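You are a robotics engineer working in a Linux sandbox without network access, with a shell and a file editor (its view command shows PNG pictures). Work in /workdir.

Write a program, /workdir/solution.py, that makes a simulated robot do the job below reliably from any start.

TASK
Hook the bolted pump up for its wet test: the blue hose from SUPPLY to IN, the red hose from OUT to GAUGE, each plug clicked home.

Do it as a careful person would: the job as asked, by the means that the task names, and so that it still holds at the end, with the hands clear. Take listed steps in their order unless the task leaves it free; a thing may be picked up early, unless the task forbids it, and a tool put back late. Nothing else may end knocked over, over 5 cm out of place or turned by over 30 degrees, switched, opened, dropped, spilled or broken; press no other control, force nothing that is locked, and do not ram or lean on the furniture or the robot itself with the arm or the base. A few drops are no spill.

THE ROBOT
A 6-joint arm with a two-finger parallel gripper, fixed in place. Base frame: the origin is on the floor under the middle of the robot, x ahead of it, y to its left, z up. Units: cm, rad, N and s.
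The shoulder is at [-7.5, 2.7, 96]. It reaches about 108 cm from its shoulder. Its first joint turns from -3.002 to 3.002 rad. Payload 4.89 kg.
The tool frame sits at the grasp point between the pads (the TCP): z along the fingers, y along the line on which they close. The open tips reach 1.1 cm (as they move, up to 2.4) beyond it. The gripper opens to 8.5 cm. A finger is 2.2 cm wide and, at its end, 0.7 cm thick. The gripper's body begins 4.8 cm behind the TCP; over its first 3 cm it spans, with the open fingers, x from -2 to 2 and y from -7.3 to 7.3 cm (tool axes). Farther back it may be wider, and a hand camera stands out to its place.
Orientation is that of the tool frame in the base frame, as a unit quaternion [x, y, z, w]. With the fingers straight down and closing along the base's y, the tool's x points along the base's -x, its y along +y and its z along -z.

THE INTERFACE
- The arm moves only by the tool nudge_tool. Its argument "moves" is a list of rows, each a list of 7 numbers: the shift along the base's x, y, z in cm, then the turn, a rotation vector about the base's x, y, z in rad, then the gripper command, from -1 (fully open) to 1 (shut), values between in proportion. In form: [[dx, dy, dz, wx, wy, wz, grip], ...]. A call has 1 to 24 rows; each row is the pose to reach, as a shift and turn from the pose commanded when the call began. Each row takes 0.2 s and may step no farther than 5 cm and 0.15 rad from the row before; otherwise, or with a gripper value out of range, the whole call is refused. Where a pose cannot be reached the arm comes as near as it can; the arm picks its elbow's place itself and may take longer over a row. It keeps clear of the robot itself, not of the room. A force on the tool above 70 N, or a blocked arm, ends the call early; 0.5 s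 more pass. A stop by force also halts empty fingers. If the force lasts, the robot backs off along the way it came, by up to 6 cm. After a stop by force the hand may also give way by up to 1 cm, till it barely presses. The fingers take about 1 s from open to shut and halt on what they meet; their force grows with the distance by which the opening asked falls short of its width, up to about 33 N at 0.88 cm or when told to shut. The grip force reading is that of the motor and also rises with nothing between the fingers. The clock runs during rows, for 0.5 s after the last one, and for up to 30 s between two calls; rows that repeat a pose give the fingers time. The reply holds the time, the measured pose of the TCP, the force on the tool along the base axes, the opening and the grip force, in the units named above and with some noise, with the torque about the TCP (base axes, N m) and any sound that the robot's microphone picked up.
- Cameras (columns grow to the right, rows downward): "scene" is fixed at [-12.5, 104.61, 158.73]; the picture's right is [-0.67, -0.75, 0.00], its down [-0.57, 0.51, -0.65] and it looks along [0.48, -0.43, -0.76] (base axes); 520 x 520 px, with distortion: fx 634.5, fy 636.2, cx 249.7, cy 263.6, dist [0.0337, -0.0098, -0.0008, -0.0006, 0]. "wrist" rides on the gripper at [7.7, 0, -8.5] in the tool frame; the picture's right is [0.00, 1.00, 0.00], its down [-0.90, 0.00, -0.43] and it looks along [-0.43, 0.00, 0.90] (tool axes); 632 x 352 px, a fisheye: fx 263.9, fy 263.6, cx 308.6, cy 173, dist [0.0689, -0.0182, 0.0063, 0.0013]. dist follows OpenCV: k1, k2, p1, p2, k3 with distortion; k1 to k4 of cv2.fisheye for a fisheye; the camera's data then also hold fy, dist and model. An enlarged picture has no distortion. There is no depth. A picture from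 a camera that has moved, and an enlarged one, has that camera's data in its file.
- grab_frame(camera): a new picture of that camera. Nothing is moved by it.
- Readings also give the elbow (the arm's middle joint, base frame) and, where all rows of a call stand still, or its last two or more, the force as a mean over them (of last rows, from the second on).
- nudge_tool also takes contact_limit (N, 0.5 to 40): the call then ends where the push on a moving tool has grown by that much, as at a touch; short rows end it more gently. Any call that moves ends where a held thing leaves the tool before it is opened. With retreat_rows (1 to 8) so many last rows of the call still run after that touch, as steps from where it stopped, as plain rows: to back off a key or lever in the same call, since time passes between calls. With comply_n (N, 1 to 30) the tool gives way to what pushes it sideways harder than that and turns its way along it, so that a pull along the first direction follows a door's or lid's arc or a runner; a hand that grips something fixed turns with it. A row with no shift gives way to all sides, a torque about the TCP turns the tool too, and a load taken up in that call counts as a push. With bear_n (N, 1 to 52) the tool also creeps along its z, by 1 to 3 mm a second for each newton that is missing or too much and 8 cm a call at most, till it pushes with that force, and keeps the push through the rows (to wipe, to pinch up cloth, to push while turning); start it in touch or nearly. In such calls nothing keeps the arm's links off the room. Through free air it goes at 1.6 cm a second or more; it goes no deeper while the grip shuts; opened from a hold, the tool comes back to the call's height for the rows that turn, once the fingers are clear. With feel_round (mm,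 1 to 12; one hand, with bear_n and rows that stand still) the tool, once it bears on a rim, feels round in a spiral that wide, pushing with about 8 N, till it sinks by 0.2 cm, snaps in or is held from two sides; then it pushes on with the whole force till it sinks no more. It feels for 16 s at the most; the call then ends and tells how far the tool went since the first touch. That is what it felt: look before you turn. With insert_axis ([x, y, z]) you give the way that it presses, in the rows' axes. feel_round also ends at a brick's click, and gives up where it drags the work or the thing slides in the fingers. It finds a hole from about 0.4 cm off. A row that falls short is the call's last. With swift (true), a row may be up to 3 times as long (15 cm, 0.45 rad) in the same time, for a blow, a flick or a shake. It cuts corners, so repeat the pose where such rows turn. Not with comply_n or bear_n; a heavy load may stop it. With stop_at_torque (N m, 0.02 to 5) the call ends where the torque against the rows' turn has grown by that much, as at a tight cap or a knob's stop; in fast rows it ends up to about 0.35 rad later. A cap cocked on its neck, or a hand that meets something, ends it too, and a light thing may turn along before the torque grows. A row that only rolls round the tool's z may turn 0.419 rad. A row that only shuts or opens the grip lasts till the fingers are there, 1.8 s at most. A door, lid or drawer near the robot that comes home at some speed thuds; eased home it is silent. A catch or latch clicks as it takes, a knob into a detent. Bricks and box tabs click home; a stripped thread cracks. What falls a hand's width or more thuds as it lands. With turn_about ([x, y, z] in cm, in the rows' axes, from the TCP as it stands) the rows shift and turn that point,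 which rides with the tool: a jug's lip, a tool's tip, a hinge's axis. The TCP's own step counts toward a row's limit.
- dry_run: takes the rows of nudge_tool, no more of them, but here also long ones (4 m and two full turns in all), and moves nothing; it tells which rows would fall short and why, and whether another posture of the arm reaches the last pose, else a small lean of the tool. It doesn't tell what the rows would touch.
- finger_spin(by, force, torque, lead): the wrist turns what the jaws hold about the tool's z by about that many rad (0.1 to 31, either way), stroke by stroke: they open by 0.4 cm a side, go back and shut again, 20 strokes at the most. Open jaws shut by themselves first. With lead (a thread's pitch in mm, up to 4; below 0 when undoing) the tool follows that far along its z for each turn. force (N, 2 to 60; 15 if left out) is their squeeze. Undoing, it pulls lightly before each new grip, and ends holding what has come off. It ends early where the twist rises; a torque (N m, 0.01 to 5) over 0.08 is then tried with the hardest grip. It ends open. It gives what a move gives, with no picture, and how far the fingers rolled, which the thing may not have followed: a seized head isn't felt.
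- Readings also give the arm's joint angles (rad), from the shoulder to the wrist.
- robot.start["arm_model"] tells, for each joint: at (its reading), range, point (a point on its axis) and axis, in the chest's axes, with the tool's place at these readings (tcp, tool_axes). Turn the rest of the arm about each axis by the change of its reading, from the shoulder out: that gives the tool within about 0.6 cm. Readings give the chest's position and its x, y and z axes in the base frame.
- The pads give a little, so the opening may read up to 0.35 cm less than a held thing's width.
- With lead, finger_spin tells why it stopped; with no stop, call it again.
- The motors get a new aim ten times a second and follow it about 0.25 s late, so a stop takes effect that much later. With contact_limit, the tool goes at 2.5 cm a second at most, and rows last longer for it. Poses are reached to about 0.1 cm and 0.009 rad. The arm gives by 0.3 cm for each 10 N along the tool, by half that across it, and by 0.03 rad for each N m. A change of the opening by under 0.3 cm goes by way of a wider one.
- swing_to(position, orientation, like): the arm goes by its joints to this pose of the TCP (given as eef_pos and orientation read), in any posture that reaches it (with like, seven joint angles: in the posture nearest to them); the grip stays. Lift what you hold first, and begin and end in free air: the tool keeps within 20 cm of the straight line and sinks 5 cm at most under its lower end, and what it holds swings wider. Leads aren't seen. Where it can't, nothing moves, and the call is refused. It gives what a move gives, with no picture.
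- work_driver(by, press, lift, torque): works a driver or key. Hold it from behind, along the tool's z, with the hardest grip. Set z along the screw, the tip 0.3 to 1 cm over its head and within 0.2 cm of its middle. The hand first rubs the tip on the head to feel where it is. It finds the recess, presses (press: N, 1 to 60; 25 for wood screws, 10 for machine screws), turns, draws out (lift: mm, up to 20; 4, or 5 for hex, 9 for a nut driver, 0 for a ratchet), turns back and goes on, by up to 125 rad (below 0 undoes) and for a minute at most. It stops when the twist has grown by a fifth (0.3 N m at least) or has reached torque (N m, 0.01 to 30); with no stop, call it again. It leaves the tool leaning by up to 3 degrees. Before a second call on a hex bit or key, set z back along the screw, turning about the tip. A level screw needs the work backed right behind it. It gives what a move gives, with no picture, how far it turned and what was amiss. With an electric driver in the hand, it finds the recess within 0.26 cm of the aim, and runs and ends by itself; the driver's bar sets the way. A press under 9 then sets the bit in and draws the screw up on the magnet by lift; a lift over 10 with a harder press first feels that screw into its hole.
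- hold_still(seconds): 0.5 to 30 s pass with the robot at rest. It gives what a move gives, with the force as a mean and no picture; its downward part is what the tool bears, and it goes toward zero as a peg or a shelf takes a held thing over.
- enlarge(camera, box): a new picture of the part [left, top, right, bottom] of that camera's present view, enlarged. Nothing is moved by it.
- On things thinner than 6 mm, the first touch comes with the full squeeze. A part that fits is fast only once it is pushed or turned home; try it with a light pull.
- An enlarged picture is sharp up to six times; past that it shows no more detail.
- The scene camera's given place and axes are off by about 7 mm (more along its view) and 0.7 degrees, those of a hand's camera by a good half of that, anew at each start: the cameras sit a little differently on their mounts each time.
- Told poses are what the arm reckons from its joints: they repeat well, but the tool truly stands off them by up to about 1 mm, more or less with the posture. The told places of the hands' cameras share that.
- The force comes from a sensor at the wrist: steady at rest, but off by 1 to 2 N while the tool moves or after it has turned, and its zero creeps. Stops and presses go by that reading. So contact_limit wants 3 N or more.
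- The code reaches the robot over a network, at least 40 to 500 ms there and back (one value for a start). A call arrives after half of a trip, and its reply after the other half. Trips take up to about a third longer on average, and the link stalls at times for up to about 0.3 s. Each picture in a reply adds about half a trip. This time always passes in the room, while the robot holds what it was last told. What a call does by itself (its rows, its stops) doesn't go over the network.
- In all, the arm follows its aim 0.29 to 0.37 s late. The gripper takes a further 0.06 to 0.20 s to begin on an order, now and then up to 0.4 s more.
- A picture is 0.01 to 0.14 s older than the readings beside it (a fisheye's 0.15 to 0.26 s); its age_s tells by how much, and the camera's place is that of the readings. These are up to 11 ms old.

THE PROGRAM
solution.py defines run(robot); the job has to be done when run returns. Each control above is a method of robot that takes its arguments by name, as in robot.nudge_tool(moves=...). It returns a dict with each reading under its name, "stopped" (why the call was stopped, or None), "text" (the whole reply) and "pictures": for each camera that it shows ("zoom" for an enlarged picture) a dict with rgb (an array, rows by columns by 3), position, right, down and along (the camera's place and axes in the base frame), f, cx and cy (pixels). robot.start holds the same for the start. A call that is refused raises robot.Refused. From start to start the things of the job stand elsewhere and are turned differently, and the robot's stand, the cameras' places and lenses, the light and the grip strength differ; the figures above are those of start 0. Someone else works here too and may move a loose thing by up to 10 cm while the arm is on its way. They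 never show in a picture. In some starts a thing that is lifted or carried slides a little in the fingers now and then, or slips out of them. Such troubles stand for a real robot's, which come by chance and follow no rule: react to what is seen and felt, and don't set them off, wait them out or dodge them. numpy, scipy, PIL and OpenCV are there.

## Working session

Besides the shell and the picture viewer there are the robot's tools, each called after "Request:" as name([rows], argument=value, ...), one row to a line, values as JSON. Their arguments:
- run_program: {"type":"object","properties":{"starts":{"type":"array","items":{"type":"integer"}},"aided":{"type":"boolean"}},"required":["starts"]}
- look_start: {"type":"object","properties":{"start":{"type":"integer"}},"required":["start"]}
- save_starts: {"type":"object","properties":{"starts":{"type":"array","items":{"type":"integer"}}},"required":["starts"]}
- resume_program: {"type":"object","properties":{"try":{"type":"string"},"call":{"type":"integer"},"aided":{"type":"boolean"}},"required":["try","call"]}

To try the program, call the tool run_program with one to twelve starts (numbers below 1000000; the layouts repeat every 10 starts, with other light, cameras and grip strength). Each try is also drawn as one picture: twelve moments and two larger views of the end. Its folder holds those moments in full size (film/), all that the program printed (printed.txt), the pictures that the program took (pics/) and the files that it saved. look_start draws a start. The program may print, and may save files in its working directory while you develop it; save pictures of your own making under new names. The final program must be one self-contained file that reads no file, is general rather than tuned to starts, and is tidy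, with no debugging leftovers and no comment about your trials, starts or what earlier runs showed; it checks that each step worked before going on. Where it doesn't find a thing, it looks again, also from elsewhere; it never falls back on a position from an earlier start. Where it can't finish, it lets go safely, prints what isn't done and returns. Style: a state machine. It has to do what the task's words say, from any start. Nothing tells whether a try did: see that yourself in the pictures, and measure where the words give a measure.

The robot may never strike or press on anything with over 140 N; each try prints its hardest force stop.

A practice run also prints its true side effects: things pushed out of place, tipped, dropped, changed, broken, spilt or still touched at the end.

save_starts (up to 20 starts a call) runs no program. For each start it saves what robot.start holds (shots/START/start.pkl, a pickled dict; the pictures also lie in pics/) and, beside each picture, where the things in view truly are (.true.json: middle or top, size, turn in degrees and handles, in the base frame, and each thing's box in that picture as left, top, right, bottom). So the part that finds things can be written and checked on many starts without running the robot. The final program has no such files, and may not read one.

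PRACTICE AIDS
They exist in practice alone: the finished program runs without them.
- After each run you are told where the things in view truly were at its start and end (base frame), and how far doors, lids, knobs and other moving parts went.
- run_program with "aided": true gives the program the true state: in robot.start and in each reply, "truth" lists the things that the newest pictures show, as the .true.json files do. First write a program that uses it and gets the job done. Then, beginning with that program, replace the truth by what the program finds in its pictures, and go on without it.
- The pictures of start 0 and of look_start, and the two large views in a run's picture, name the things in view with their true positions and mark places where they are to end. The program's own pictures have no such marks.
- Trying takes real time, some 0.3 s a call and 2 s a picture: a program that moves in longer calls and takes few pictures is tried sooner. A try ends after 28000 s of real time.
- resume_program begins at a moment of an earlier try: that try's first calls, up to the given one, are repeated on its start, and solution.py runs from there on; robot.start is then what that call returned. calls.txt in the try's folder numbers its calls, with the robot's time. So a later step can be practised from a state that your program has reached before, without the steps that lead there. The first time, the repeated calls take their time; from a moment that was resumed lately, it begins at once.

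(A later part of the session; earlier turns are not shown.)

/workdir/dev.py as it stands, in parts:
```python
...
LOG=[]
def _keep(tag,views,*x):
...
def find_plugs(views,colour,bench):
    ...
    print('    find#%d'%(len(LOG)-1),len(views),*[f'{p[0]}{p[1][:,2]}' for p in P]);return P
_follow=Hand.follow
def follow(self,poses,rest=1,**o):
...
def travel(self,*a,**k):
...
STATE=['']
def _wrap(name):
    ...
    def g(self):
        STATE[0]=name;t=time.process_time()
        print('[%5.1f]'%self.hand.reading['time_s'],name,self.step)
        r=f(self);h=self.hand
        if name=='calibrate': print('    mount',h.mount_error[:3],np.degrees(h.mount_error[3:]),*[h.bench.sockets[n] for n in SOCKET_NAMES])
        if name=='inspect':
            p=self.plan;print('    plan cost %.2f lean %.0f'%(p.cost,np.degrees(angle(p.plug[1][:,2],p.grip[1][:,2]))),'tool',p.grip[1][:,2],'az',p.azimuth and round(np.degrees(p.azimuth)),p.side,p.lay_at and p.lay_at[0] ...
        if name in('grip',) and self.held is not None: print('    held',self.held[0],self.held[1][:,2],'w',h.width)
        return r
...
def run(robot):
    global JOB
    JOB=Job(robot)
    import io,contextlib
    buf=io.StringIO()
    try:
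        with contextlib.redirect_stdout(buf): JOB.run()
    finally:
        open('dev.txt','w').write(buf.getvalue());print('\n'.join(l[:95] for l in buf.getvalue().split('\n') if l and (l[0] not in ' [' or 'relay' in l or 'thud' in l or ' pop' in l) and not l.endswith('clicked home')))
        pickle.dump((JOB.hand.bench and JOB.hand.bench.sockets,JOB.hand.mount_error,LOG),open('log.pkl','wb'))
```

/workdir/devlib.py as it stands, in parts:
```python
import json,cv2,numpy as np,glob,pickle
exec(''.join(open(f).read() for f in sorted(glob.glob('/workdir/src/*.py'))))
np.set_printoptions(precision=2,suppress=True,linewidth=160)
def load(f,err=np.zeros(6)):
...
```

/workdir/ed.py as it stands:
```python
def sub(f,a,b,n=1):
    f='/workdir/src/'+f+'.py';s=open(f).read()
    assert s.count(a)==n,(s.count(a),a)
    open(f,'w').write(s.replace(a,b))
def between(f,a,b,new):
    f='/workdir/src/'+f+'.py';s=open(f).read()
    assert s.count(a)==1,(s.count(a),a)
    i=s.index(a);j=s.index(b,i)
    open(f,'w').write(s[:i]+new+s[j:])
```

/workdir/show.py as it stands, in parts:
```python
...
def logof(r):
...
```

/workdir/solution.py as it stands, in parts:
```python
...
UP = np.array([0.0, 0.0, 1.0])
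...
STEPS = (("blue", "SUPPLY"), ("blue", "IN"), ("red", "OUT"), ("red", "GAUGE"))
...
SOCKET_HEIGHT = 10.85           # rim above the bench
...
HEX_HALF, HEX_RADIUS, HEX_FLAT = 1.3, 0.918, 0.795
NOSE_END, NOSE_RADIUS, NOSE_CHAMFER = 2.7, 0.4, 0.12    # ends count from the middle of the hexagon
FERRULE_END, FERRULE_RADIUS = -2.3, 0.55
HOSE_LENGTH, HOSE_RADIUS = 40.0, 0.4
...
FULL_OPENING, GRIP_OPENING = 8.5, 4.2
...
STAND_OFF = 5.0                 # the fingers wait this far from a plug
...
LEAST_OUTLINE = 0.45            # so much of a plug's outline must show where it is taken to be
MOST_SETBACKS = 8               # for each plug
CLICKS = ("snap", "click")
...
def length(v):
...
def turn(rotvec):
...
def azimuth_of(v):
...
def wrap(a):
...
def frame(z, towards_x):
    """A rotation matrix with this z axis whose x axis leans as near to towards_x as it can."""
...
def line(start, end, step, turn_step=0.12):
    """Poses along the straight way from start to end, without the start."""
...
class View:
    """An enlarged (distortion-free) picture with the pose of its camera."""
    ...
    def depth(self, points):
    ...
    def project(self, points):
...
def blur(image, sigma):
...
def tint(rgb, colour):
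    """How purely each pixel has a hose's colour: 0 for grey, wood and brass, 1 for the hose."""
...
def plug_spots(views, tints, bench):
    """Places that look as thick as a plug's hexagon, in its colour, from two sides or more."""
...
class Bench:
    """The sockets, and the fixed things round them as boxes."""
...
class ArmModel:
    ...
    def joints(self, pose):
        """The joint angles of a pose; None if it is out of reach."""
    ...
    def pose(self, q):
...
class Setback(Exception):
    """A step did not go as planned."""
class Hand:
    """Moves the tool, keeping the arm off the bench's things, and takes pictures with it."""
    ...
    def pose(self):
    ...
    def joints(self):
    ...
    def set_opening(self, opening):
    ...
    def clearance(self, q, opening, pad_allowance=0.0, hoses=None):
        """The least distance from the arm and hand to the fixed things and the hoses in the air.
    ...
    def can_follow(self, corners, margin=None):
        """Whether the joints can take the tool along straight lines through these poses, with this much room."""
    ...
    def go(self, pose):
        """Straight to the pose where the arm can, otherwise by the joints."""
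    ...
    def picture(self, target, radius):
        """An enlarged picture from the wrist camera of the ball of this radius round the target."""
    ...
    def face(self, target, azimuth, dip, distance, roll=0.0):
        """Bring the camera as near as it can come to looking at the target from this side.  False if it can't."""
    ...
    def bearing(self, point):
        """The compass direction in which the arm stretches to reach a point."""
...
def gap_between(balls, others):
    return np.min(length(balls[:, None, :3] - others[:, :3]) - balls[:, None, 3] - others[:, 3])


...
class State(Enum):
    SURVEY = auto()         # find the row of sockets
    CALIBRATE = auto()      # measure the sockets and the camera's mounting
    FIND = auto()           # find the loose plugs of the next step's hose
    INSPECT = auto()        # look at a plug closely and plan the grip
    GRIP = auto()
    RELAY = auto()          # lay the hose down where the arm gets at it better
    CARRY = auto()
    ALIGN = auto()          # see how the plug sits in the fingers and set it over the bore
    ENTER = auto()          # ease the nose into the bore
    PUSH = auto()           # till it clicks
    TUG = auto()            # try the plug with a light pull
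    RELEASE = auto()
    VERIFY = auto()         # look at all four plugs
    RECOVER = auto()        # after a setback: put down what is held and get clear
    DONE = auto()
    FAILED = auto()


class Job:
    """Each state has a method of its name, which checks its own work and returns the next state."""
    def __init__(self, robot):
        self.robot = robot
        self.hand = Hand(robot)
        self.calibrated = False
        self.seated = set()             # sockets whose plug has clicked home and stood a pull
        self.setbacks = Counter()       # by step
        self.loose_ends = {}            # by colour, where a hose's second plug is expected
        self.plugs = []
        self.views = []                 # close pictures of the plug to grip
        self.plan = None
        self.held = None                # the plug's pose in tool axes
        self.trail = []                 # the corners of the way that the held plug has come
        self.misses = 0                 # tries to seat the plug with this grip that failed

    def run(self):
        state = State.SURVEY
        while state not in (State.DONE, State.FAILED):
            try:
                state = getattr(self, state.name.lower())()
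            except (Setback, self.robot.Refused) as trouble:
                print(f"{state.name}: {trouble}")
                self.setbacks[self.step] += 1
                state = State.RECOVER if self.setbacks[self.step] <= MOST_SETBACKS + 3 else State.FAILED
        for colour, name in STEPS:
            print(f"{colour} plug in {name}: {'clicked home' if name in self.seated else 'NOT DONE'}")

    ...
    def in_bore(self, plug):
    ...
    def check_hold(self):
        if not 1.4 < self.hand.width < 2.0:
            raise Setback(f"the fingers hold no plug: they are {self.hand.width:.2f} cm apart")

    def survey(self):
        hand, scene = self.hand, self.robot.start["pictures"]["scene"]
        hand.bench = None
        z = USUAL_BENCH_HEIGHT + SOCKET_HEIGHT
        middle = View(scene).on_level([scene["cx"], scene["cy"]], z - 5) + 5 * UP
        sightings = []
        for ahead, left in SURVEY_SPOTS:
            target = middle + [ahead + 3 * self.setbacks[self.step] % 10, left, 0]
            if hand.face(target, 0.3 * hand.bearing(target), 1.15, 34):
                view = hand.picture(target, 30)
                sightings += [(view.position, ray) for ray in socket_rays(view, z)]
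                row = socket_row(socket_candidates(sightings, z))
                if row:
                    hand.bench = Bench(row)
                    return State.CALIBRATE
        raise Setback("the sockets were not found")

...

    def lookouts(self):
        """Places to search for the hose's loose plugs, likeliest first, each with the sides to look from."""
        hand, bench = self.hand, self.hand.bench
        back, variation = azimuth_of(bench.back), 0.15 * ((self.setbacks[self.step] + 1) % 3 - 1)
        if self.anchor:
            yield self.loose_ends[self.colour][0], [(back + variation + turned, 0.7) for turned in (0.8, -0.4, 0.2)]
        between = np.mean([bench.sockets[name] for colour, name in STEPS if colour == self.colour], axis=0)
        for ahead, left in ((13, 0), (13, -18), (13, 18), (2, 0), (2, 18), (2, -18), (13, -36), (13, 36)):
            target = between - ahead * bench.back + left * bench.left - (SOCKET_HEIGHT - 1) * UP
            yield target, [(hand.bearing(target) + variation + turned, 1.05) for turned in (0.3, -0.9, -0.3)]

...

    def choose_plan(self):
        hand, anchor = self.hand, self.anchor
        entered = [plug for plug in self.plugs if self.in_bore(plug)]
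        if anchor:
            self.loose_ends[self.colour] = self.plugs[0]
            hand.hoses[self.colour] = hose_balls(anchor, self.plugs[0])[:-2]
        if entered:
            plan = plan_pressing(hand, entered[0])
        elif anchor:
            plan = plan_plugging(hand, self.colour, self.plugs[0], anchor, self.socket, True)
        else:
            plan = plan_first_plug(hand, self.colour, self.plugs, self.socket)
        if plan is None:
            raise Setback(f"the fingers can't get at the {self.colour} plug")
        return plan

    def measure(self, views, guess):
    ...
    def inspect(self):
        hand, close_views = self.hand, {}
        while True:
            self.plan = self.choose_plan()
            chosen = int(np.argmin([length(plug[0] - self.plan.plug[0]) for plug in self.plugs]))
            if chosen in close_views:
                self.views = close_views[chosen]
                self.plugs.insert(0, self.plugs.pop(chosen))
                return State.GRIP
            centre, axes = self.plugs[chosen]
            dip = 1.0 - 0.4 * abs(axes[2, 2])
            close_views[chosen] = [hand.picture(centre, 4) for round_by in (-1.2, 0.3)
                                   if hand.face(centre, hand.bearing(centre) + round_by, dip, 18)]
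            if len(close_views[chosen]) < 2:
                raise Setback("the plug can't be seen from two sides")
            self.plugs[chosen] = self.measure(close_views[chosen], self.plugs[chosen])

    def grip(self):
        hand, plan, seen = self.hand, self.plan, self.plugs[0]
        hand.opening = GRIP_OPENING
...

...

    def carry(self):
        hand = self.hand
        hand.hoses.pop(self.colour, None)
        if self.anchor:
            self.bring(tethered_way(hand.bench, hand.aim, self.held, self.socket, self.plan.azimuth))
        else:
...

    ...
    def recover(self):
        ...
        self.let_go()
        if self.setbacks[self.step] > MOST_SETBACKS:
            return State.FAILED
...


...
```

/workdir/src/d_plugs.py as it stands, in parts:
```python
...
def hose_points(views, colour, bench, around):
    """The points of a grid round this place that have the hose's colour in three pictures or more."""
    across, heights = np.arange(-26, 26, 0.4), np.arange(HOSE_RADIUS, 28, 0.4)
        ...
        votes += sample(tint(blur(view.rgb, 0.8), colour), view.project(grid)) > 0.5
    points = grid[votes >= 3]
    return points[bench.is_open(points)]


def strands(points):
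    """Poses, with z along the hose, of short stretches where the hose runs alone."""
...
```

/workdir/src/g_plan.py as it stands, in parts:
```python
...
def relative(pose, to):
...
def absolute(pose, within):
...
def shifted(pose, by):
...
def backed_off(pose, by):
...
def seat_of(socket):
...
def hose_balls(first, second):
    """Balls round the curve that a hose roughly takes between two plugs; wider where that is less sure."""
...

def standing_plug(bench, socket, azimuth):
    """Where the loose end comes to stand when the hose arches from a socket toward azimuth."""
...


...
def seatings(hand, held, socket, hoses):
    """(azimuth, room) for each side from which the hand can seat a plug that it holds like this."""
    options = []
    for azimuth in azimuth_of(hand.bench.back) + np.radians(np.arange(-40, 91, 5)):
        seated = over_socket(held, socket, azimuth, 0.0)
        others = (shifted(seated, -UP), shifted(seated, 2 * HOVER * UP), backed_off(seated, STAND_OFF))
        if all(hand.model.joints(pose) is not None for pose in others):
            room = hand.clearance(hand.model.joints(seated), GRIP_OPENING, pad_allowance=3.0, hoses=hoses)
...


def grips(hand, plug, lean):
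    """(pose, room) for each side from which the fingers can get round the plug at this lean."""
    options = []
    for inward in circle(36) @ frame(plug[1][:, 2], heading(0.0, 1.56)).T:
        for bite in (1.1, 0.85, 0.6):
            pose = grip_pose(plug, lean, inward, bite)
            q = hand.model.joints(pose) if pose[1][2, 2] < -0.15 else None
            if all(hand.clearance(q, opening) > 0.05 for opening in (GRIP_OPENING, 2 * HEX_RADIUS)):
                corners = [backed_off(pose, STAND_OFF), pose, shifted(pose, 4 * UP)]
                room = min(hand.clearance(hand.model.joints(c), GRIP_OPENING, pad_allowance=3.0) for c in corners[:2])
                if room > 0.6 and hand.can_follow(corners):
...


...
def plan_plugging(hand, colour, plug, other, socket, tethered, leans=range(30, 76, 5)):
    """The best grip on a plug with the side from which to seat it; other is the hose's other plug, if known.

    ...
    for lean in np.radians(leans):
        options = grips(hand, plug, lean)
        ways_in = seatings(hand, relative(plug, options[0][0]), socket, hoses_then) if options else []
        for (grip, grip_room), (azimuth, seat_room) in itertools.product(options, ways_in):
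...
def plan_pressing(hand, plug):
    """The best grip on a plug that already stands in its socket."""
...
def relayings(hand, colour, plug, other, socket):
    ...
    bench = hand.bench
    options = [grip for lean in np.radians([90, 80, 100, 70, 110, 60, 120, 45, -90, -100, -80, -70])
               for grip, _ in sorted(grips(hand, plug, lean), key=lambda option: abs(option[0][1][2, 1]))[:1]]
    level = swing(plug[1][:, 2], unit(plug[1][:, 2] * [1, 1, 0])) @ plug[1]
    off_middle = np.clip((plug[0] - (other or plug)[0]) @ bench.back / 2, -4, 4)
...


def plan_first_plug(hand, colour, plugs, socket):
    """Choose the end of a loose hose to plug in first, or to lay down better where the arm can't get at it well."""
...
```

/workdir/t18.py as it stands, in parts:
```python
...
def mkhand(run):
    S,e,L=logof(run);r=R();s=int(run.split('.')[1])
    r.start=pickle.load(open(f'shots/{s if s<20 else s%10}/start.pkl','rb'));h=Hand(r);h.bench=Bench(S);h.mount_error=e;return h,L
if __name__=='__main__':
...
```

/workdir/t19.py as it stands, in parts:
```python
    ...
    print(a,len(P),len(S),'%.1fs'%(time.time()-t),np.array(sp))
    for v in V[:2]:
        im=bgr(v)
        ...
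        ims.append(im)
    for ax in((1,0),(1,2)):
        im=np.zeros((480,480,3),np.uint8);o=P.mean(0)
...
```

View /workdir/v/m.png

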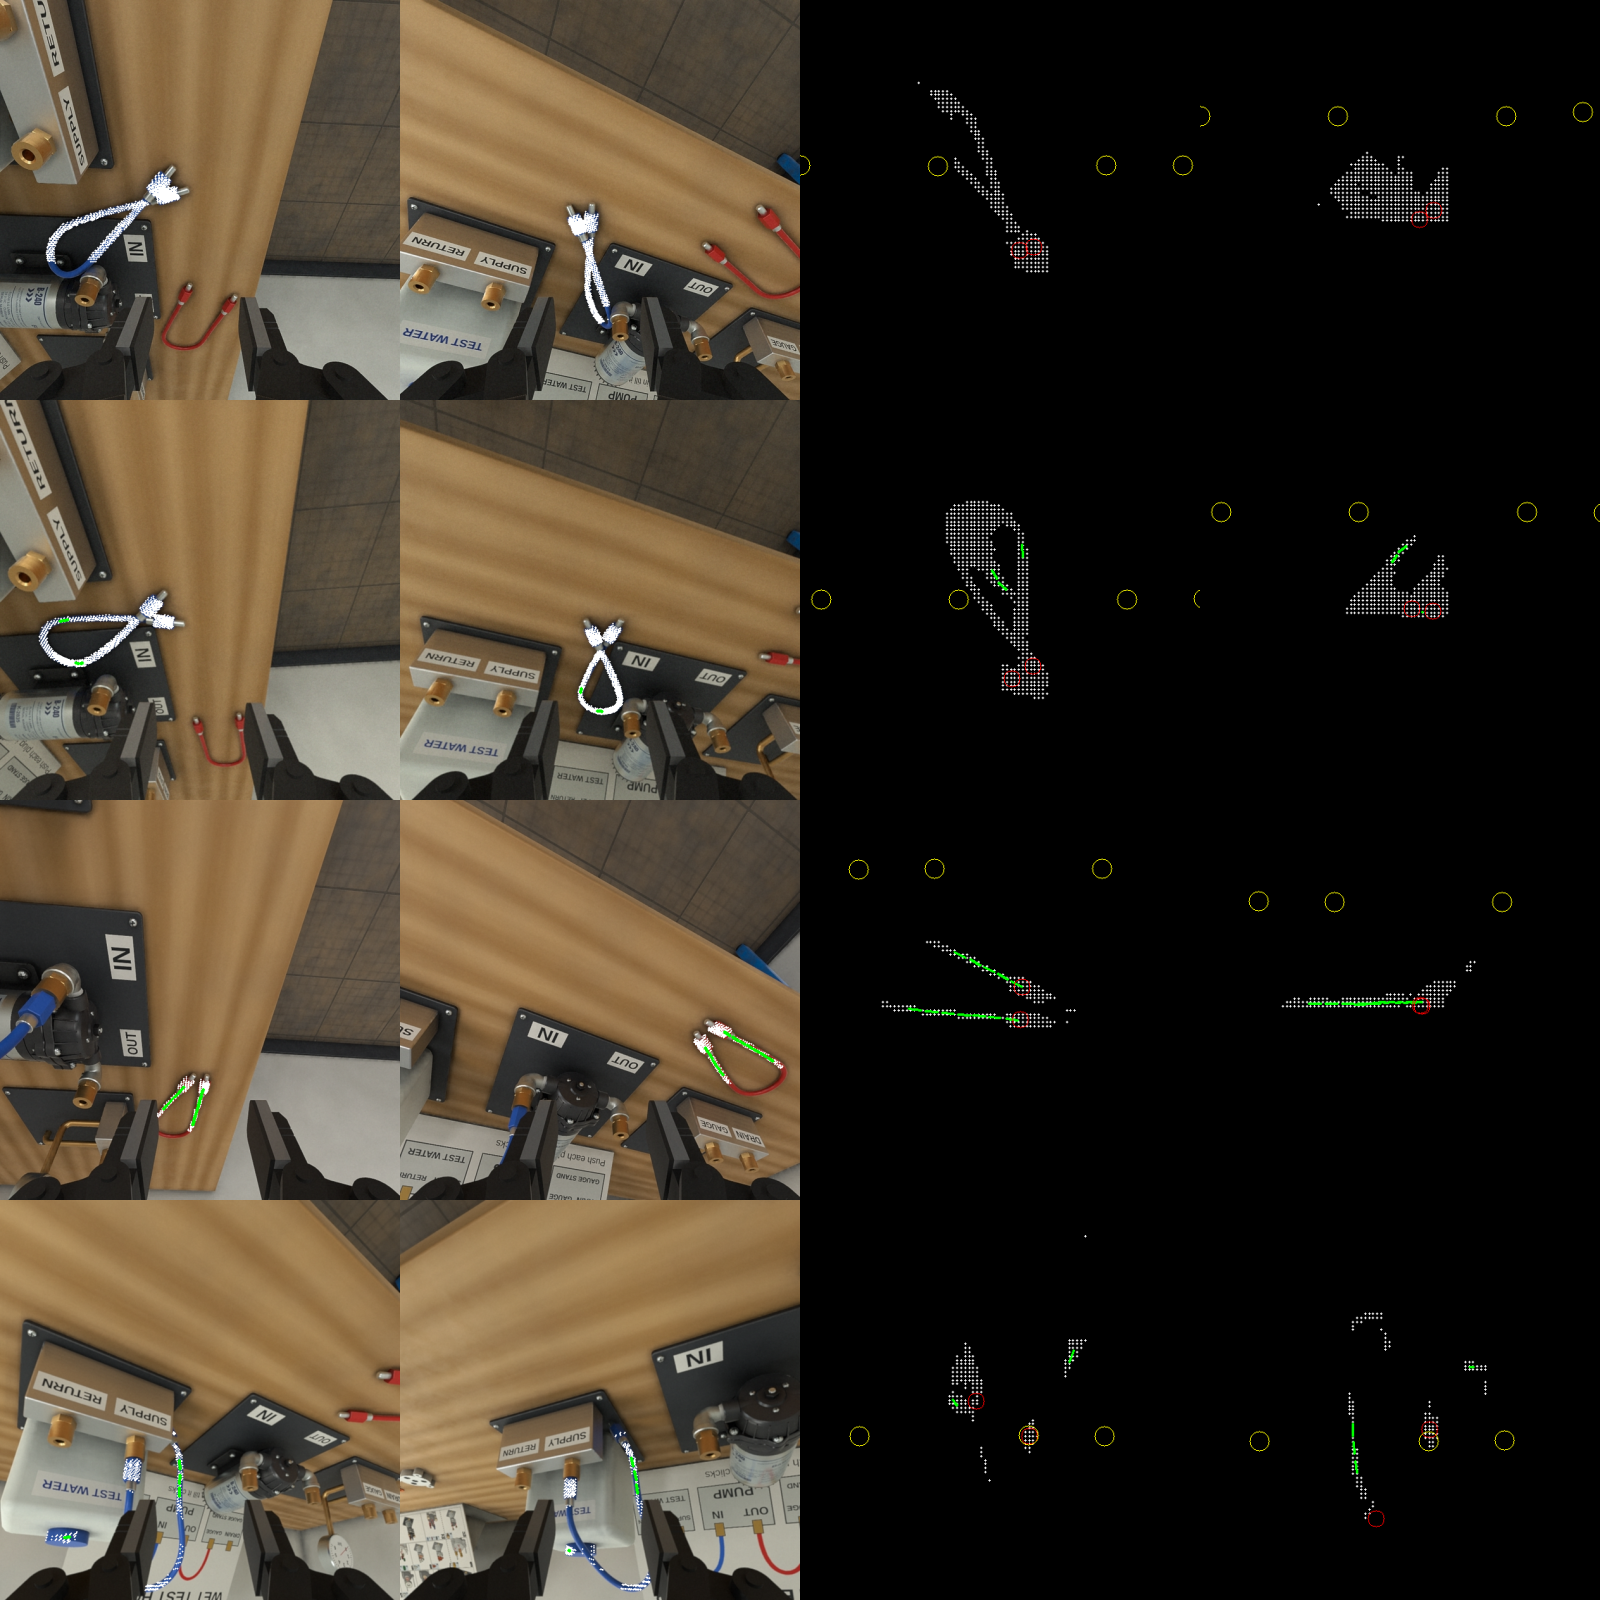

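```bash
cd /workdir && python - <<'E'
from ed import *
sub('d_plugs','''    """The points of a grid round this place that have the hose's colour in three pictures or more."""''',
'''    """The points of a grid round this place that have the hose's colour in nearly all pictures, three at least."""''')
sub('d_plugs','points = grid[votes >= 3]','points = grid[votes >= max(3, len(views) - 1)]')
sub('a_head','MOST_SETBACKS = 8               # for each plug','MOST_DETOURS = 12               # setbacks and new layings of the hose, for each plug')

sub('g_plan','''def grips(hand, plug, lean):
    """(pose, room) for each side from which the fingers can get round the plug at this lean."""''','''def grips(hand, plug, lean, bites=(1.1, 0.85, 0.6), hoses=None):
    """(pose, room) for each side from which the fingers can get round a plug or a strand of hose at this lean."""''')
sub('g_plan','for bite in (1.1, 0.85, 0.6):','for bite in bites:')
sub('g_plan','''            if all(hand.clearance(q, opening) > 0.05 for opening in (GRIP_OPENING, 2 * HEX_RADIUS)):''',
'''            if all(hand.clearance(q, opening, hoses=hoses) > 0.05 for opening in (GRIP_OPENING, 2 * HEX_RADIUS)):''')
sub('g_plan','''room = min(hand.clearance(hand.model.joints(c), GRIP_OPENING, pad_allowance=3.0) for c in corners[:2])''',
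'''room = min(hand.clearance(hand.model.joints(c), GRIP_OPENING, 3.0, hoses) for c in corners[:2])''')
sub('g_plan','''def standing_plug(''','''def with_other_end(hand, colour, other):
    """The hoses to keep clear of while gripping a plug: also the other plug of a loose hose, if it is known."""
    if other is None or colour in hand.hoses:
        return hand.hoses
    parts = ((2.2, NOSE_RADIUS), (0.6, HEX_RADIUS), (-0.6, HEX_RADIUS), (-1.8, FERRULE_RADIUS), (-3.0, HOSE_RADIUS))
    return {**hand.hoses, colour: np.array([[*other[0] + z * other[1][:, 2], radius] for z, radius in parts])}


def standing_plug(''')
sub('g_plan','''        options = grips(hand, plug, lean)
''','''        options = grips(hand, plug, lean, hoses=with_other_end(hand, colour, other))
''')
sub('g_plan','''    options = [grip for lean in np.radians([90, 80, 100, 70, 110, 60, 120, 45, -90, -100, -80, -70])
               for grip, _ in sorted(grips(hand, plug, lean), key=lambda option: abs(option[0][1][2, 1]))[:1]]
''','''    options = []
    for lean in np.radians([90, 80, 100, 70, 110, 60, 120, 45, -90, -100, -80, -70]):
        poses = [grip for grip, _ in grips(hand, plug, lean, hoses=with_other_end(hand, colour, other))]
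        options += sorted(poses, key=lambda grip: abs(grip[1][2, 1]))[:1]
''')
open('src/g_plan.py','a').write('''def laying_out_way(hand, grip, strand, ends):
    """Corners of the way that lifts a loose hose by a strand till it hangs, and lays it out on the open bench."""
    bench, held = hand.bench, relative(strand, grip)
    feet = np.mean(ends, axis=0) if ends else strand[0]
    hang = np.clip(HOSE_LENGTH - length(feet - strand[0]), 22, 30)
    legs = (feet - strand[0]) @ grip[1]
    crosswise = [frame(way * bench.back, -UP) @ frame(held[1][:, 2], UP).T for way in (1, -1)]
    for axes, aside in itertools.product(sorted(crosswise, key=lambda a: -a @ legs @ bench.left), (-10, -4)):
        foot = bench.middle - 12 * bench.back + aside * bench.left + HOSE_RADIUS * UP - axes @ held[0]
        arc = [(foot + hang * np.cos(a) * UP - (hang + 3) * np.sin(a) * bench.left, axes)
               for a in np.radians([0, 30, 60, 85, 90])]
        height = bench.top + hang + (SOCKET_HEIGHT if (feet - bench.middle) @ bench.back > -4 else 0)
        over_feet = np.append(feet[:2], height) - strand[0]
        to_arc = (absolute(held, arc[0])[0] - feet) * [1, 1, 0]
        for lift, share in itertools.product((12, 3), (0, 0.5, 1)):
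            rise = [shifted(grip, lift * UP), shifted(grip, over_feet + share * to_arc)]
            if hand.can_follow([grip] + rise, 0.0) and hand.can_follow(arc[:-1], 0.0):
                return rise + arc
    return None


def parking_way(hand, grip, strand, ends, anchor):
    """Corners of the way that lifts the loose end of a hose by a strand and stands it in front of the seated end."""
    bench, held = hand.bench, relative(strand, grip)
    end = min(ends, key=lambda end: length(end - strand[0]), default=np.append(strand[0][:2], bench.top + NOSE_END))
    goal = np.append((anchor[0] - PARK[0] * bench.back + PARK[1] * bench.left)[:2], bench.top + NOSE_END - PARK[2])
    about_anchor = wrap(azimuth_of(goal - anchor[0]) - azimuth_of(end - anchor[0]))
    lift = max(anchor[0][2] + 1 - end[2], 2) * UP
    for share in (PARK[3], 0.5 * PARK[3], 0):
        swung = turn(share * about_anchor * UP)
        parked = goal + swung @ (grip[0] - end), swung @ grip[1]
        way = [shifted(grip, lift), shifted(parked, lift + (end - goal)[2] * UP), shifted(parked, 2 * UP), parked]
        if hand.can_follow([grip] + way, 0.0):
            return way
    return None


PARK = 6, 2, 0.5, 0.5


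def plan_fetching(hand, colour, points, ends, anchor, passed_over):
    """A grip on the hose itself and the way that brings its loose ends into the open; None if there is none.

    A loose hose is best taken by its middle, one that is fast at an end by its lowest part.  Some of the best
    strands may be passed over, so that a new try differs from the last.
    """
    def rank(strand):
        return strand[0][2] if anchor else abs(HOSE_LENGTH / 2 - min([length(strand[0] - e) for e in ends] or [0]))

    ranked = sorted((s for s in strands(points) if not anchor or length((s[0] - anchor[0])[:2]) > 4), key=rank)
    for strand in ranked[passed_over:] + ranked[:passed_over]:
        rest = points[length(points - strand[0]) > 2.5][::3]
        hoses = {**hand.hoses, colour: np.column_stack([rest, np.zeros(len(rest))])}
        options = [(abs(np.cos(lean)) + 2 * abs(grip[1][2, 1]) + max(2.2 - room, 0) ** 2, grip)
                   for lean in np.radians([90, 65, 115, 40, 140, -90, -65, -115])
                   for grip, room in grips(hand, strand, lean, (0.9, 0.6, 0.3), hoses)]
        for _, grip in sorted(options, key=lambda option: option[0])[:12]:
            way = parking_way(hand, grip, strand, ends, anchor) if anchor else laying_out_way(hand, grip, strand, ends)
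            if way:
                return hoses, grip, way
    return None


''')
sub('f_hand','''    return np.min(length(balls[:, None, :3] - others[:, :3]) - balls[:, None, 3] - others[:, 3])''',
'''    return np.min(length(balls[:, None, :3] - others[:, :3]) - balls[:, None, 3] - others[:, 3], initial=np.inf)''')

sub('h_job','''    INSPECT = auto()''','''    FETCH = auto()          # where the fingers can't get at the plugs, bring them into the open by the hose
    INSPECT = auto()''')
sub('h_job','''        self.setbacks = Counter()       # by step''','''        self.detours = Counter()        # by step''')
sub('h_job','''        self.plugs = []
        self.views''','''        self.hose_at = None             # the middle of what was last seen of the present hose
        self.plugs = []
        self.views''')
sub('h_job','''                self.setbacks[self.step] += 1
                state = State.RECOVER if self.setbacks[self.step] <= MOST_SETBACKS + 3 else State.FAILED''',
'''                self.detours[self.step] += 1
                state = State.RECOVER if self.detours[self.step] <= MOST_DETOURS + 3 else State.FAILED''')
sub('h_job','3 * self.setbacks[self.step] % 10','3 * self.detours[self.step] % 10')
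sub('h_job','if self.setbacks[self.step] > MOST_SETBACKS:','if self.detours[self.step] > MOST_DETOURS:')
sub('h_job','''        if not 1.4 < self.hand.width < 2.0:
            raise Setback(f"the fingers hold no plug: they are {self.hand.width:.2f} cm apart")''',
'''        thing, least, most = ("plug", 1.4, 2.0) if self.held else ("hose", 0.3, 1.2)
        if not least < self.hand.width < most:
            raise Setback(f"the fingers hold no {thing}: they are {self.hand.width:.2f} cm apart")''')
between('h_job','    def lookouts(self):','    def choose_plan','''    def pictures(self, target, sides):
        """Wide pictures of the target from these sides (azimuth, dip), a little different after each detour."""
        variation = 0.15 * ((self.detours[self.step] + 1) % 3 - 1)
        for azimuth, dip in sides:
            if self.hand.face(target, azimuth + variation, dip, 34):
                yield self.hand.picture(target, 22)

    def lookouts(self):
        """Places to search for the hose, likeliest first, each with the sides to look from."""
        hand, bench = self.hand, self.hand.bench
        if self.anchor:
            yield self.loose_ends[self.colour][0], [(azimuth_of(bench.back) + by, 0.7) for by in (0.8, -0.4, 0.2)]
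        between = np.mean([bench.sockets[name] for colour, name in STEPS if colour == self.colour], axis=0)
        for ahead, left in ((13, 0), (13, -18), (13, 18), (-4, 0), (-4, 18), (-4, -18), (13, -36), (13, 36)):
            target = between - ahead * bench.back + left * bench.left - (SOCKET_HEIGHT - 1) * UP
            yield target, [(hand.bearing(target) + by, 1.05) for by in (0.3, -0.9, -0.3)]

    def look_for_plugs(self, target, sides):
        """Add the loose plugs that show round the target.  True once there are all of them."""
        bench, anchor, views = self.hand.bench, self.anchor, []
        for view in self.pictures(target, sides):
            views.append(view)
            for plug in find_plugs(views, self.colour, bench) if len(views) > 1 else []:
                if all(length(plug[0] - known[0]) > 1.7 for known in self.plugs + [anchor] if known):
                    self.plugs.append(plug)
                    self.hose_at = np.mean([centre - 7 * axes[:, 2] for centre, axes in self.plugs], axis=0)
                if len(self.plugs) == (1 if anchor else 2):
                    return True
        points = hose_points(views, self.colour, bench, target)
        points = points[points[:, 2] < bench.top + 15]
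        if len(points) > 60:
            self.hose_at = points.mean(0)
        return False

    def find(self):
        detours = self.detours[self.step]
        if detours > MOST_DETOURS:
            return State.FAILED
        self.plugs, self.hose_at = [], None
        for target, sides in self.lookouts():
            if not self.look_for_plugs(target, sides) and self.hose_at is not None:
                back = azimuth_of(self.hand.bench.back)
                self.look_for_plugs(self.hose_at, [(back - 0.9, 0.9), (back, 1.4), (back + 0.9, 0.9)])
            if self.hose_at is not None:
                if any(self.in_bore(plug) for plug in self.plugs):
                    return State.INSPECT
                return State.INSPECT if self.plugs and detours % 4 != 3 else State.FETCH
        raise Setback(f"the {self.colour} hose was not found")

    def fetch(self):
        hand, bench, anchor = self.hand, self.hand.bench, self.anchor
        sides = ((1.3, 0.9), (0.4, 0.7), (0.0, 1.6), (-0.4, 0.7), (-1.3, 0.9))
        views = list(self.pictures(self.hose_at, [(azimuth_of(bench.back) + by, dip) for by, dip in sides]))
        points = hose_points(views, self.colour, bench, self.hose_at)
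        spots = plug_spots(views, [tint(blur(view.rgb, 0.8), self.colour) for view in views], bench)[:2]
        ends = [spot for spot in spots if not anchor or length(spot - anchor[0]) > 2]
        hand.hoses.pop(self.colour, None)
        plan = plan_fetching(hand, self.colour, points, ends, anchor, self.detours[self.step] // 3)
        if plan is None:
            raise Setback(f"the fingers can't get at the {self.colour} hose")
        hand.hoses, grip, way = plan
        hand.opening = GRIP_OPENING
        hand.travel(backed_off(grip, STAND_OFF))
        self.close_in(grip)
        self.check_hold()
        return self.lay_down(way)

''')
sub('h_job','''            plan = plan_pressing(hand, entered[0])
        elif anchor:
            plan = plan_plugging(hand, self.colour, self.plugs[0], anchor, self.socket, True)
        else:
            plan = plan_first_plug(hand, self.colour, self.plugs, self.socket)
        if plan is None:
            raise Setback(f"the fingers can't get at the {self.colour} plug")
        return plan
''','''            return plan_pressing(hand, entered[0])
        if anchor:
            return plan_plugging(hand, self.colour, self.plugs[0], anchor, self.socket, True)
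        return plan_first_plug(hand, self.colour, self.plugs, self.socket)
''')
sub('h_job','''            self.plan = self.choose_plan()
''','''            self.plan = self.choose_plan()
            if self.plan is None:
                return State.FETCH
''')
between('h_job','    def grip(self):','    def carry(self)','''    def close_in(self, grip):
        """From the stand-off to the grip pose, and shut the fingers."""
        hand = self.hand
        hand.follow(line(hand.aim, grip, 0.5), contact_limit=9)
        if length(hand.pose[0] - grip[0]) > 0.6:
            raise Setback("the fingers met something on their way in")
        hand.set_opening(0)
        hand.hoses.pop(self.colour, None)
        self.trail = [hand.aim]

    def grip(self):
        hand, plan, seen = self.hand, self.plan, self.plugs[0]
        hand.opening = GRIP_OPENING
        hand.travel(backed_off(plan.grip, STAND_OFF))
        plug = self.measure(self.views + [hand.picture(seen[0], 4)], seen)
        self.close_in(shifted(plan.grip, plug[0] - seen[0]))
        centre, axes = relative((plug[0], plan.plug[1]), hand.pose)
        self.held, self.misses = (centre * [1, 0, 1], axes), 0
        self.check_hold()
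        if self.in_bore(plug):
            return State.PUSH
        return State.RELAY if plan.lay_at else State.CARRY

    def bring(self, corners):
        """Take what is held through these poses."""
        for corner in corners:
            self.hand.go(corner)
            self.trail.append(corner)
            self.check_hold()

    def put_down(self, pose):
        self.hand.follow(line(self.hand.aim, pose, 0.3), contact_limit=6)

    def lay_down(self, way):
        self.bring(way[:-1])
        self.put_down(way[-1])
        self.let_go()
        self.mind_the_arch()
        self.detours[self.step] += 1
        return State.FIND

    def mind_the_arch(self):
        if self.anchor:
            self.hand.hoses[self.colour] = hose_balls(self.anchor, self.loose_ends[self.colour])

    def relay(self):
        return self.lay_down([shifted(self.hand.aim, 2 * UP), shifted(self.plan.lay_at, 2 * UP), self.plan.lay_at])

''')
sub('h_job','''        hand.hoses.pop(self.colour, None)
        if self.anchor:
            self.bring(''','''        if self.anchor:
            self.bring(''')
sub('h_job','''        if self.anchor:
            hand.hoses[self.colour] = hose_balls(self.anchor, self.loose_ends[self.colour])
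        return State.FIND if''','''        self.mind_the_arch()
        return State.FIND if''')
s=open('dev.py').read()
s=s.replace("_follow=Hand.follow","""_hp=hose_points
def hose_points(views,colour,bench,around):
    P=_hp(views,colour,bench,around)
    if STATE[0]=='fetch': _keep('find',views,colour,[])
    print('    hose#%d'%(len(LOG)-1),len(views),len(P));return P
_pf=plan_fetching
def plan_fetching(hand,colour,points,ends,*a):
    t=time.process_time();p=_pf(hand,colour,points,ends,*a)
    print('    fetch plan',np.array(ends).ravel(),p and (p[1][0],p[1][1][:,2]),p and [w[0].round().tolist() for w in p[2]],'cpu %.1f'%(time.process_time()-t));return p
_follow=Hand.follow""").replace("'relay' in l or","'] relay' in l or '] fetch' in l or")
open('dev.py','w').write(s)
E
cat > mkres.py <<'E'
# python mkres.py RUN.START SEATED,SEATED [extra files]: solution.py that resumes at FIND
from show import *
import os
run=sys.argv[1];S,e,L=logof(run);s=int(run.split('.')[1]);st=pickle.load(open(f'shots/{s if s<20 else s%10}/start.pkl','rb'))
seated=[x for x in sys.argv[2].split(',') if x and x!='-']
txt=''.join(open(f).read() for f in sorted(glob.glob('src/*.py'))+['dev.py']+sys.argv[3:])
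txt=txt.replace('state = State.SURVEY','state = State.FIND')
txt+=f'''
_init=Job.__init__
def init(self,robot):
    st=dict(robot.hold_still(seconds=0.5));st['pictures']=robot.grab_frame(camera='wrist')['pictures'];st['pictures'].update(robot.grab_frame(camera='scene')['pictures'])
    st['arm_model']=robot.start.get('arm_model') or {json.loads(json.dumps(st['arm_model'],default=lambda a:np.asarray(a).tolist()))!r}
    robot.start=st;_init(self,robot);h=self.hand
    h.bench=Bench({{k:np.array(v) for k,v in { {k:v.tolist() for k,v in S.items()}!r}.items()}});h.mount_error=np.array({e.tolist()!r});h.opening=GRIP_OPENING
    self.calibrated=True;self.seated=set({seated!r});B=h.bench.sockets
    for c,a,b in(('blue','SUPPLY','IN'),('red','OUT','GAUGE')):
        if a in self.seated:
            self.loose_ends[c]=standing_plug(h.bench,B[a],2.2);h.hoses[c]=hose_balls(seat_of(B[a]),seat_of(B[b]) if b in self.seated else self.loose_ends[c])
Job.__init__=init
'''
open('solution.py','w').write(txt)
E
cat > film2.py <<'E'
# ---- development: film the fetch from the scene camera
FR=[]
def snap(self):
    sc=View(self.robot.start['pictures']['scene']);c=sc.project(JOB.socket+[-6,0,2]);r=sc.f*30/sc.depth(JOB.socket)
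    H,W=sc.rgb.shape[:2];r=min(r,H/2,W/2);c=np.clip(c,r,[W-r,H-r])
    FR.append(cv2.resize(np.asarray(self.robot.enlarge(camera='scene',box=[int(x) for x in (*(c-r),*(c+r))])['pictures']['zoom']['rgb'],np.uint8)[:,:,::-1],(400,400),interpolation=cv2.INTER_AREA))
    F=FR+[FR[0]*0]*(-len(FR)%4)
    cv2.imwrite('carry.png',np.vstack([np.hstack(F[i:i+4]) for i in range(0,len(F),4)]))
_ch=Job.check_hold
def check_hold(self):
    if STATE[0]=='fetch' and len(FR)<12: snap(self.hand)
    _ch(self)
Job.check_hold=check_hold
_lg=Job.let_go
def let_go(self):
    _lg(self)
    if STATE[0]=='fetch' and len(FR)<12: snap(self.hand)
Job.let_go=let_go
_rel=Job.release
def release(self):
    _rel(self);return State.DONE
Job.release=release
MOST_DETOURS=3
E
grep -n " 132\.\| 131\." runs/025_start13/calls.txt; grep -n " 97\.7" runs/025_start19/calls.txt;grep -n " 403\.0" runs/025_start15/calls.txt;grep -n " 218\.5" runs/025_start16/calls.txt; tail -2 runs/026_start11/calls.txt; python mkres.py 26.11 SUPPLY film2.py
```

```text
58:58 132.3 s nudge_tool
54:54 97.7 s nudge_tool
171:171 403.0 s nudge_tool
109:109 218.5 s nudge_tool
81 127.9 s nudge_tool
82 128.1 s enlarge
```

Request:
resume_program(try="026_start11", call=81, aided=true)

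```text
start 11: the program crashed; ended at 139 s after 9 calls; force stops 0; side effects: none; picture: runs/028_start11/film.png
truly, at the start (base frame, cm): blue test hose middle [34.0, 33.1, 74.5]; blue hose plug middle [27.3, 40.8, 74.8], turned 48.0 degrees; blue hose plug middle [33.8, 45.5, 74.8], turned 50.0 degrees; red test hose middle [22.1, 74.0, 74.5]; red hose plug middle [22.8, 62.5, 74.8], turned 34.0 degrees; red hose plug middle [30.1, 65.7, 74.8], turned 34.0 degrees; piston middle [37.0, 2.4, 74.8], turned -90.0 degrees; piston middle [37.0, -2.3, 74.8], turned -90.0 degrees
truly, at the end (base frame, cm): blue test hose middle [45.5, 42.5, 90.6]; blue hose plug middle [41.0, 37.3, 85.9], turned 59.0 degrees; blue hose plug middle [44.4, 44.2, 76.4], turned 8.0 degrees; red test hose middle [22.1, 74.0, 74.5]; red hose plug middle [22.8, 62.5, 74.8], turned 34.0 degrees; red hose plug middle [30.1, 65.7, 74.8], turned 34.0 degrees

Traceback (most recent call last):
  File "solution.py", line 1650, in run
    with contextlib.redirect_stdout(buf): JOB.run()
                                          ~~~~~~~^^
  File "solution.py", line 1216, in run
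    state = getattr(self, state.name.lower())()
  File "solution.py", line 1638, in g
    p=self.plan;print('    plan cost %.2f lean %.0f'%(p.cost,np.degrees(angle(p.plug[1][:,2],p.grip[1][:,2]))),'tool',p.grip[1][:,2],'az',p.azimuth and round(np.degrees(p.azimuth)),p.side,p.lay_at and p.lay_at[0],'cpu %.1f'%(time.process_time()-t))
                                                      ^^^^^^
AttributeError: 'NoneType' object has no attribute 'cost'
```

```bash
cd /workdir && sed -i "s/if name=='inspect':/if name=='inspect' and self.plan:/" dev.py && python mkres.py 26.11 SUPPLY film2.py
```

```text
(no output)
```

Request:
resume_program(try="026_start11", call=81, aided=true)

```text
start 11: the program ran to its end; ended at 327 s after 97 calls; force stops 0; side effects: none; picture: runs/029_start11/film.png
truly, at the start (base frame, cm): blue test hose middle [34.0, 33.1, 74.5]; blue hose plug middle [27.3, 40.8, 74.8], turned 48.0 degrees; blue hose plug middle [33.8, 45.5, 74.8], turned 50.0 degrees; red test hose middle [22.1, 74.0, 74.5]; red hose plug middle [22.8, 62.5, 74.8], turned 34.0 degrees; red hose plug middle [30.1, 65.7, 74.8], turned 34.0 degrees; piston middle [37.0, 2.4, 74.8], turned -90.0 degrees; piston middle [37.0, -2.3, 74.8], turned -90.0 degrees
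truly, at the end (base frame, cm): blue test hose middle [42.4, 44.7, 95.9]; blue hose plug middle [41.0, 37.3, 85.9], turned 59.0 degrees; blue hose plug middle [40.9, 54.1, 85.9], turned 5.0 degrees; red test hose middle [22.1, 74.0, 74.5]; red hose plug middle [22.8, 62.5, 74.8], turned 34.0 degrees; red hose plug middle [30.1, 65.7, 74.8], turned 34.0 degrees; hook-up chart middle [74.7, 57.4, 87.3], turned -92.0 degrees
[135.5] fetch ('blue', 'IN')
[211.9] fetch ('blue', 'IN')
red plug in OUT: NOT DONE
red plug in GAUGE: NOT DONE
```

```bash
cd /workdir && cut -c1-260 runs/029_start11/dev.txt | head -80
```

```text
[129.1] find ('blue', 'IN')
    find#0 2 [40.94 37.11 86.05][-0.01  0.01 -1.  ] [44.24 44.07 76.7 ][ 0.02 -0.33 -0.94]
[135.5] inspect ('blue', 'IN')
[135.5] fetch ('blue', 'IN')
    hose#1 5 713
    fetch plan [54.02 25.38 74.73] (array([43.28, 45.09, 80.94]), array([ 0.41, -0.14, -0.9 ])) [[43.0, 45.0, 93.0], [24.0, 59.0, 93.0], [24.0, 59.0, 84.0], [24.0, 59.0, 82.0]] cpu 1.5
[184.1] find ('blue', 'IN')
    find#2 2 [40.9  37.31 86.12][ 0.03 -0.04 -1.  ]
    find#3 3 [40.9  37.31 86.11][ 0.03 -0.04 -1.  ]
    hose#3 3 344
    find#4 2
    find#5 3 [40.89 37.2  86.18][ 0.04 -0.08 -1.  ]
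    hose#5 3 744
[211.9] fetch ('blue', 'IN')
    hose#6 5 762
    fetch plan [42.   43.74 76.37] (array([38.16, 45.36, 82.33]), array([ 0.84,  0.39, -0.37])) [[38.0, 45.0, 93.0], [31.0, 41.0, 93.0], [31.0, 41.0, 84.0], [31.0, 41.0, 82.0]] cpu 0.7
[259.6] find ('blue', 'IN')
    find#7 2 [40.84 37.27 86.13][ 0.02 -0.06 -1.  ]
    find#8 3 [40.83 37.29 86.13][ 0.01 -0.04 -1.  ] [36.9  42.32 76.56][ 0.25 -0.5  -0.83]
[272.3] inspect ('blue', 'IN')
    fit#9 [36.88 42.4  76.4 ] [ 0.25 -0.49 -0.84] d [-0.01  0.08 -0.16] shares [1. 1.]
    plan cost 0.07 lean 50 tool [ 0.79  0.12 -0.6 ] az 0 -1.0 None cpu 3.6
[286.9] grip ('blue', 'IN')
    fit#10 [36.9  42.37 76.34] [ 0.25 -0.49 -0.84] d [ 0.02 -0.03 -0.06] shares [1.   1.   0.94]
    held [0.09 0.   1.99] [0.76 0.   0.65] w 1.81
[298.6] carry ('blue', 'IN')
[304.9] align ('blue', 'IN')
    held#11 [ 0.12 -0.    2.03] lean 53.5 share 0.90 w 1.81
    held#12 [0.12 0.01 2.04] lean 53.3 share 1.00 w 1.81
[310.3] enter ('blue', 'IN')
    follow None None F [-3.2  1.3  3.6] w 1.81 h 0.63
[316.6] push ('blue', 'IN')
    follow None snap F [-2.88  1.11 12.75] w 1.81 h -0.01
[319.2] tug ('blue', 'IN')
    follow None None F [-2.54  1.73  2.6 ] w 1.81 h -0.01
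    follow None None F [-2.68  1.81 -4.23] w 1.81 h -0.01
    follow None None F [-0.3 -0.4 -0.9] w 1.81 h -0.01
[323.7] release ('blue', 'IN')
blue plug in SUPPLY: clicked home
blue plug in IN: clicked home
red plug in OUT: NOT DONE
red plug in GAUGE: NOT DONE
```

View /workdir/runs/029_start11/carry.png

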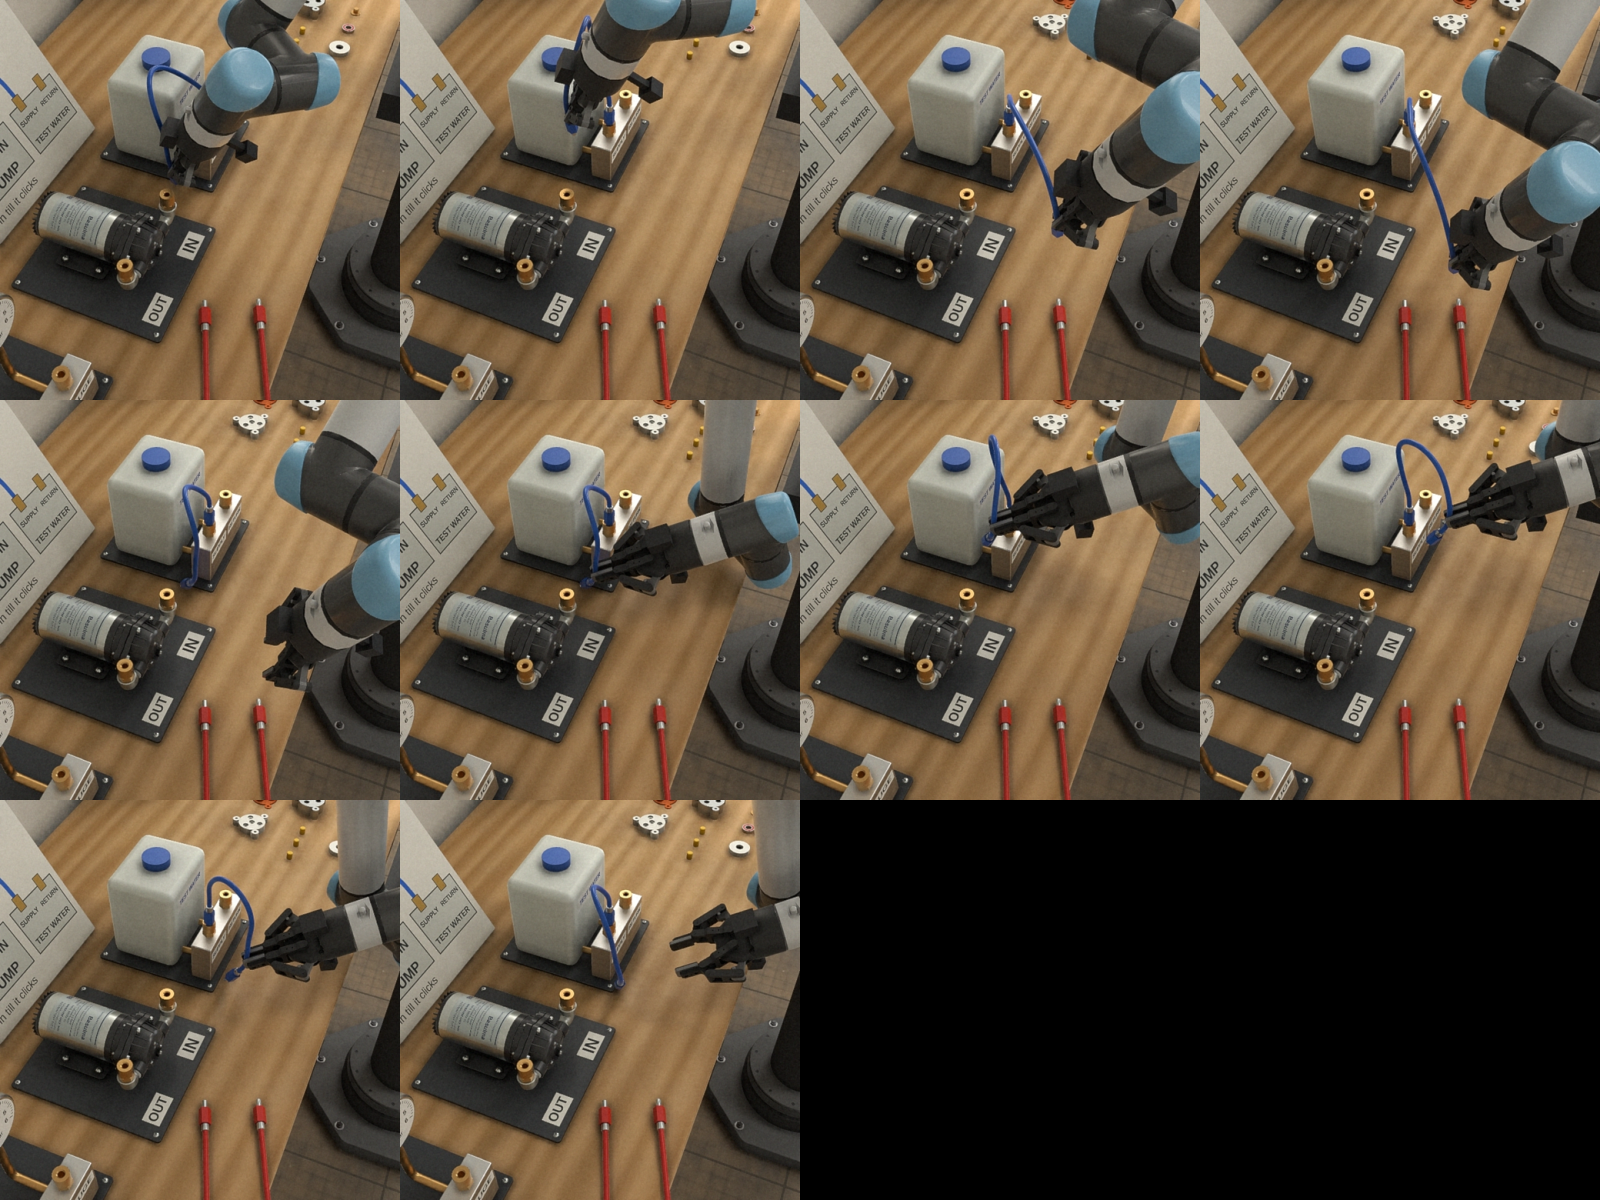

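```bash
cd /workdir && sed -i 's/for v in V\[:2\]:/for v in (V if len(V)>3 else V[:2]):/; s/^    for ax in((1,0),(1,2)):/    if len(V)>3: ims+=[im*0]*(6-len(V))\n    for ax in((1,0),(1,2)):/' t19.py && python t19.py 29.11:1 29.11:6
```

```text
29.11:1 333 12 0.7s [[40.97 37.15 84.99]
 [54.02 25.38 74.73]
 [44.36 43.94 75.81]
 [56.11 23.03 77.02]
 [60.83 38.31 74.24]
 [44.39 33.89 82.05]
 [53.99 25.68 81.62]
 [51.35 42.39 75.17]]
29.11:6 456 13 0.5s [[40.86 37.2  85.42]
 [42.   43.74 76.37]
 [41.89 41.58 77.54]
 [60.77 45.95 76.36]
 [60.85 27.36 75.01]
 [43.6  51.87 83.13]
 [43.26 50.73 82.22]
 [43.34 37.82 82.73]]
```

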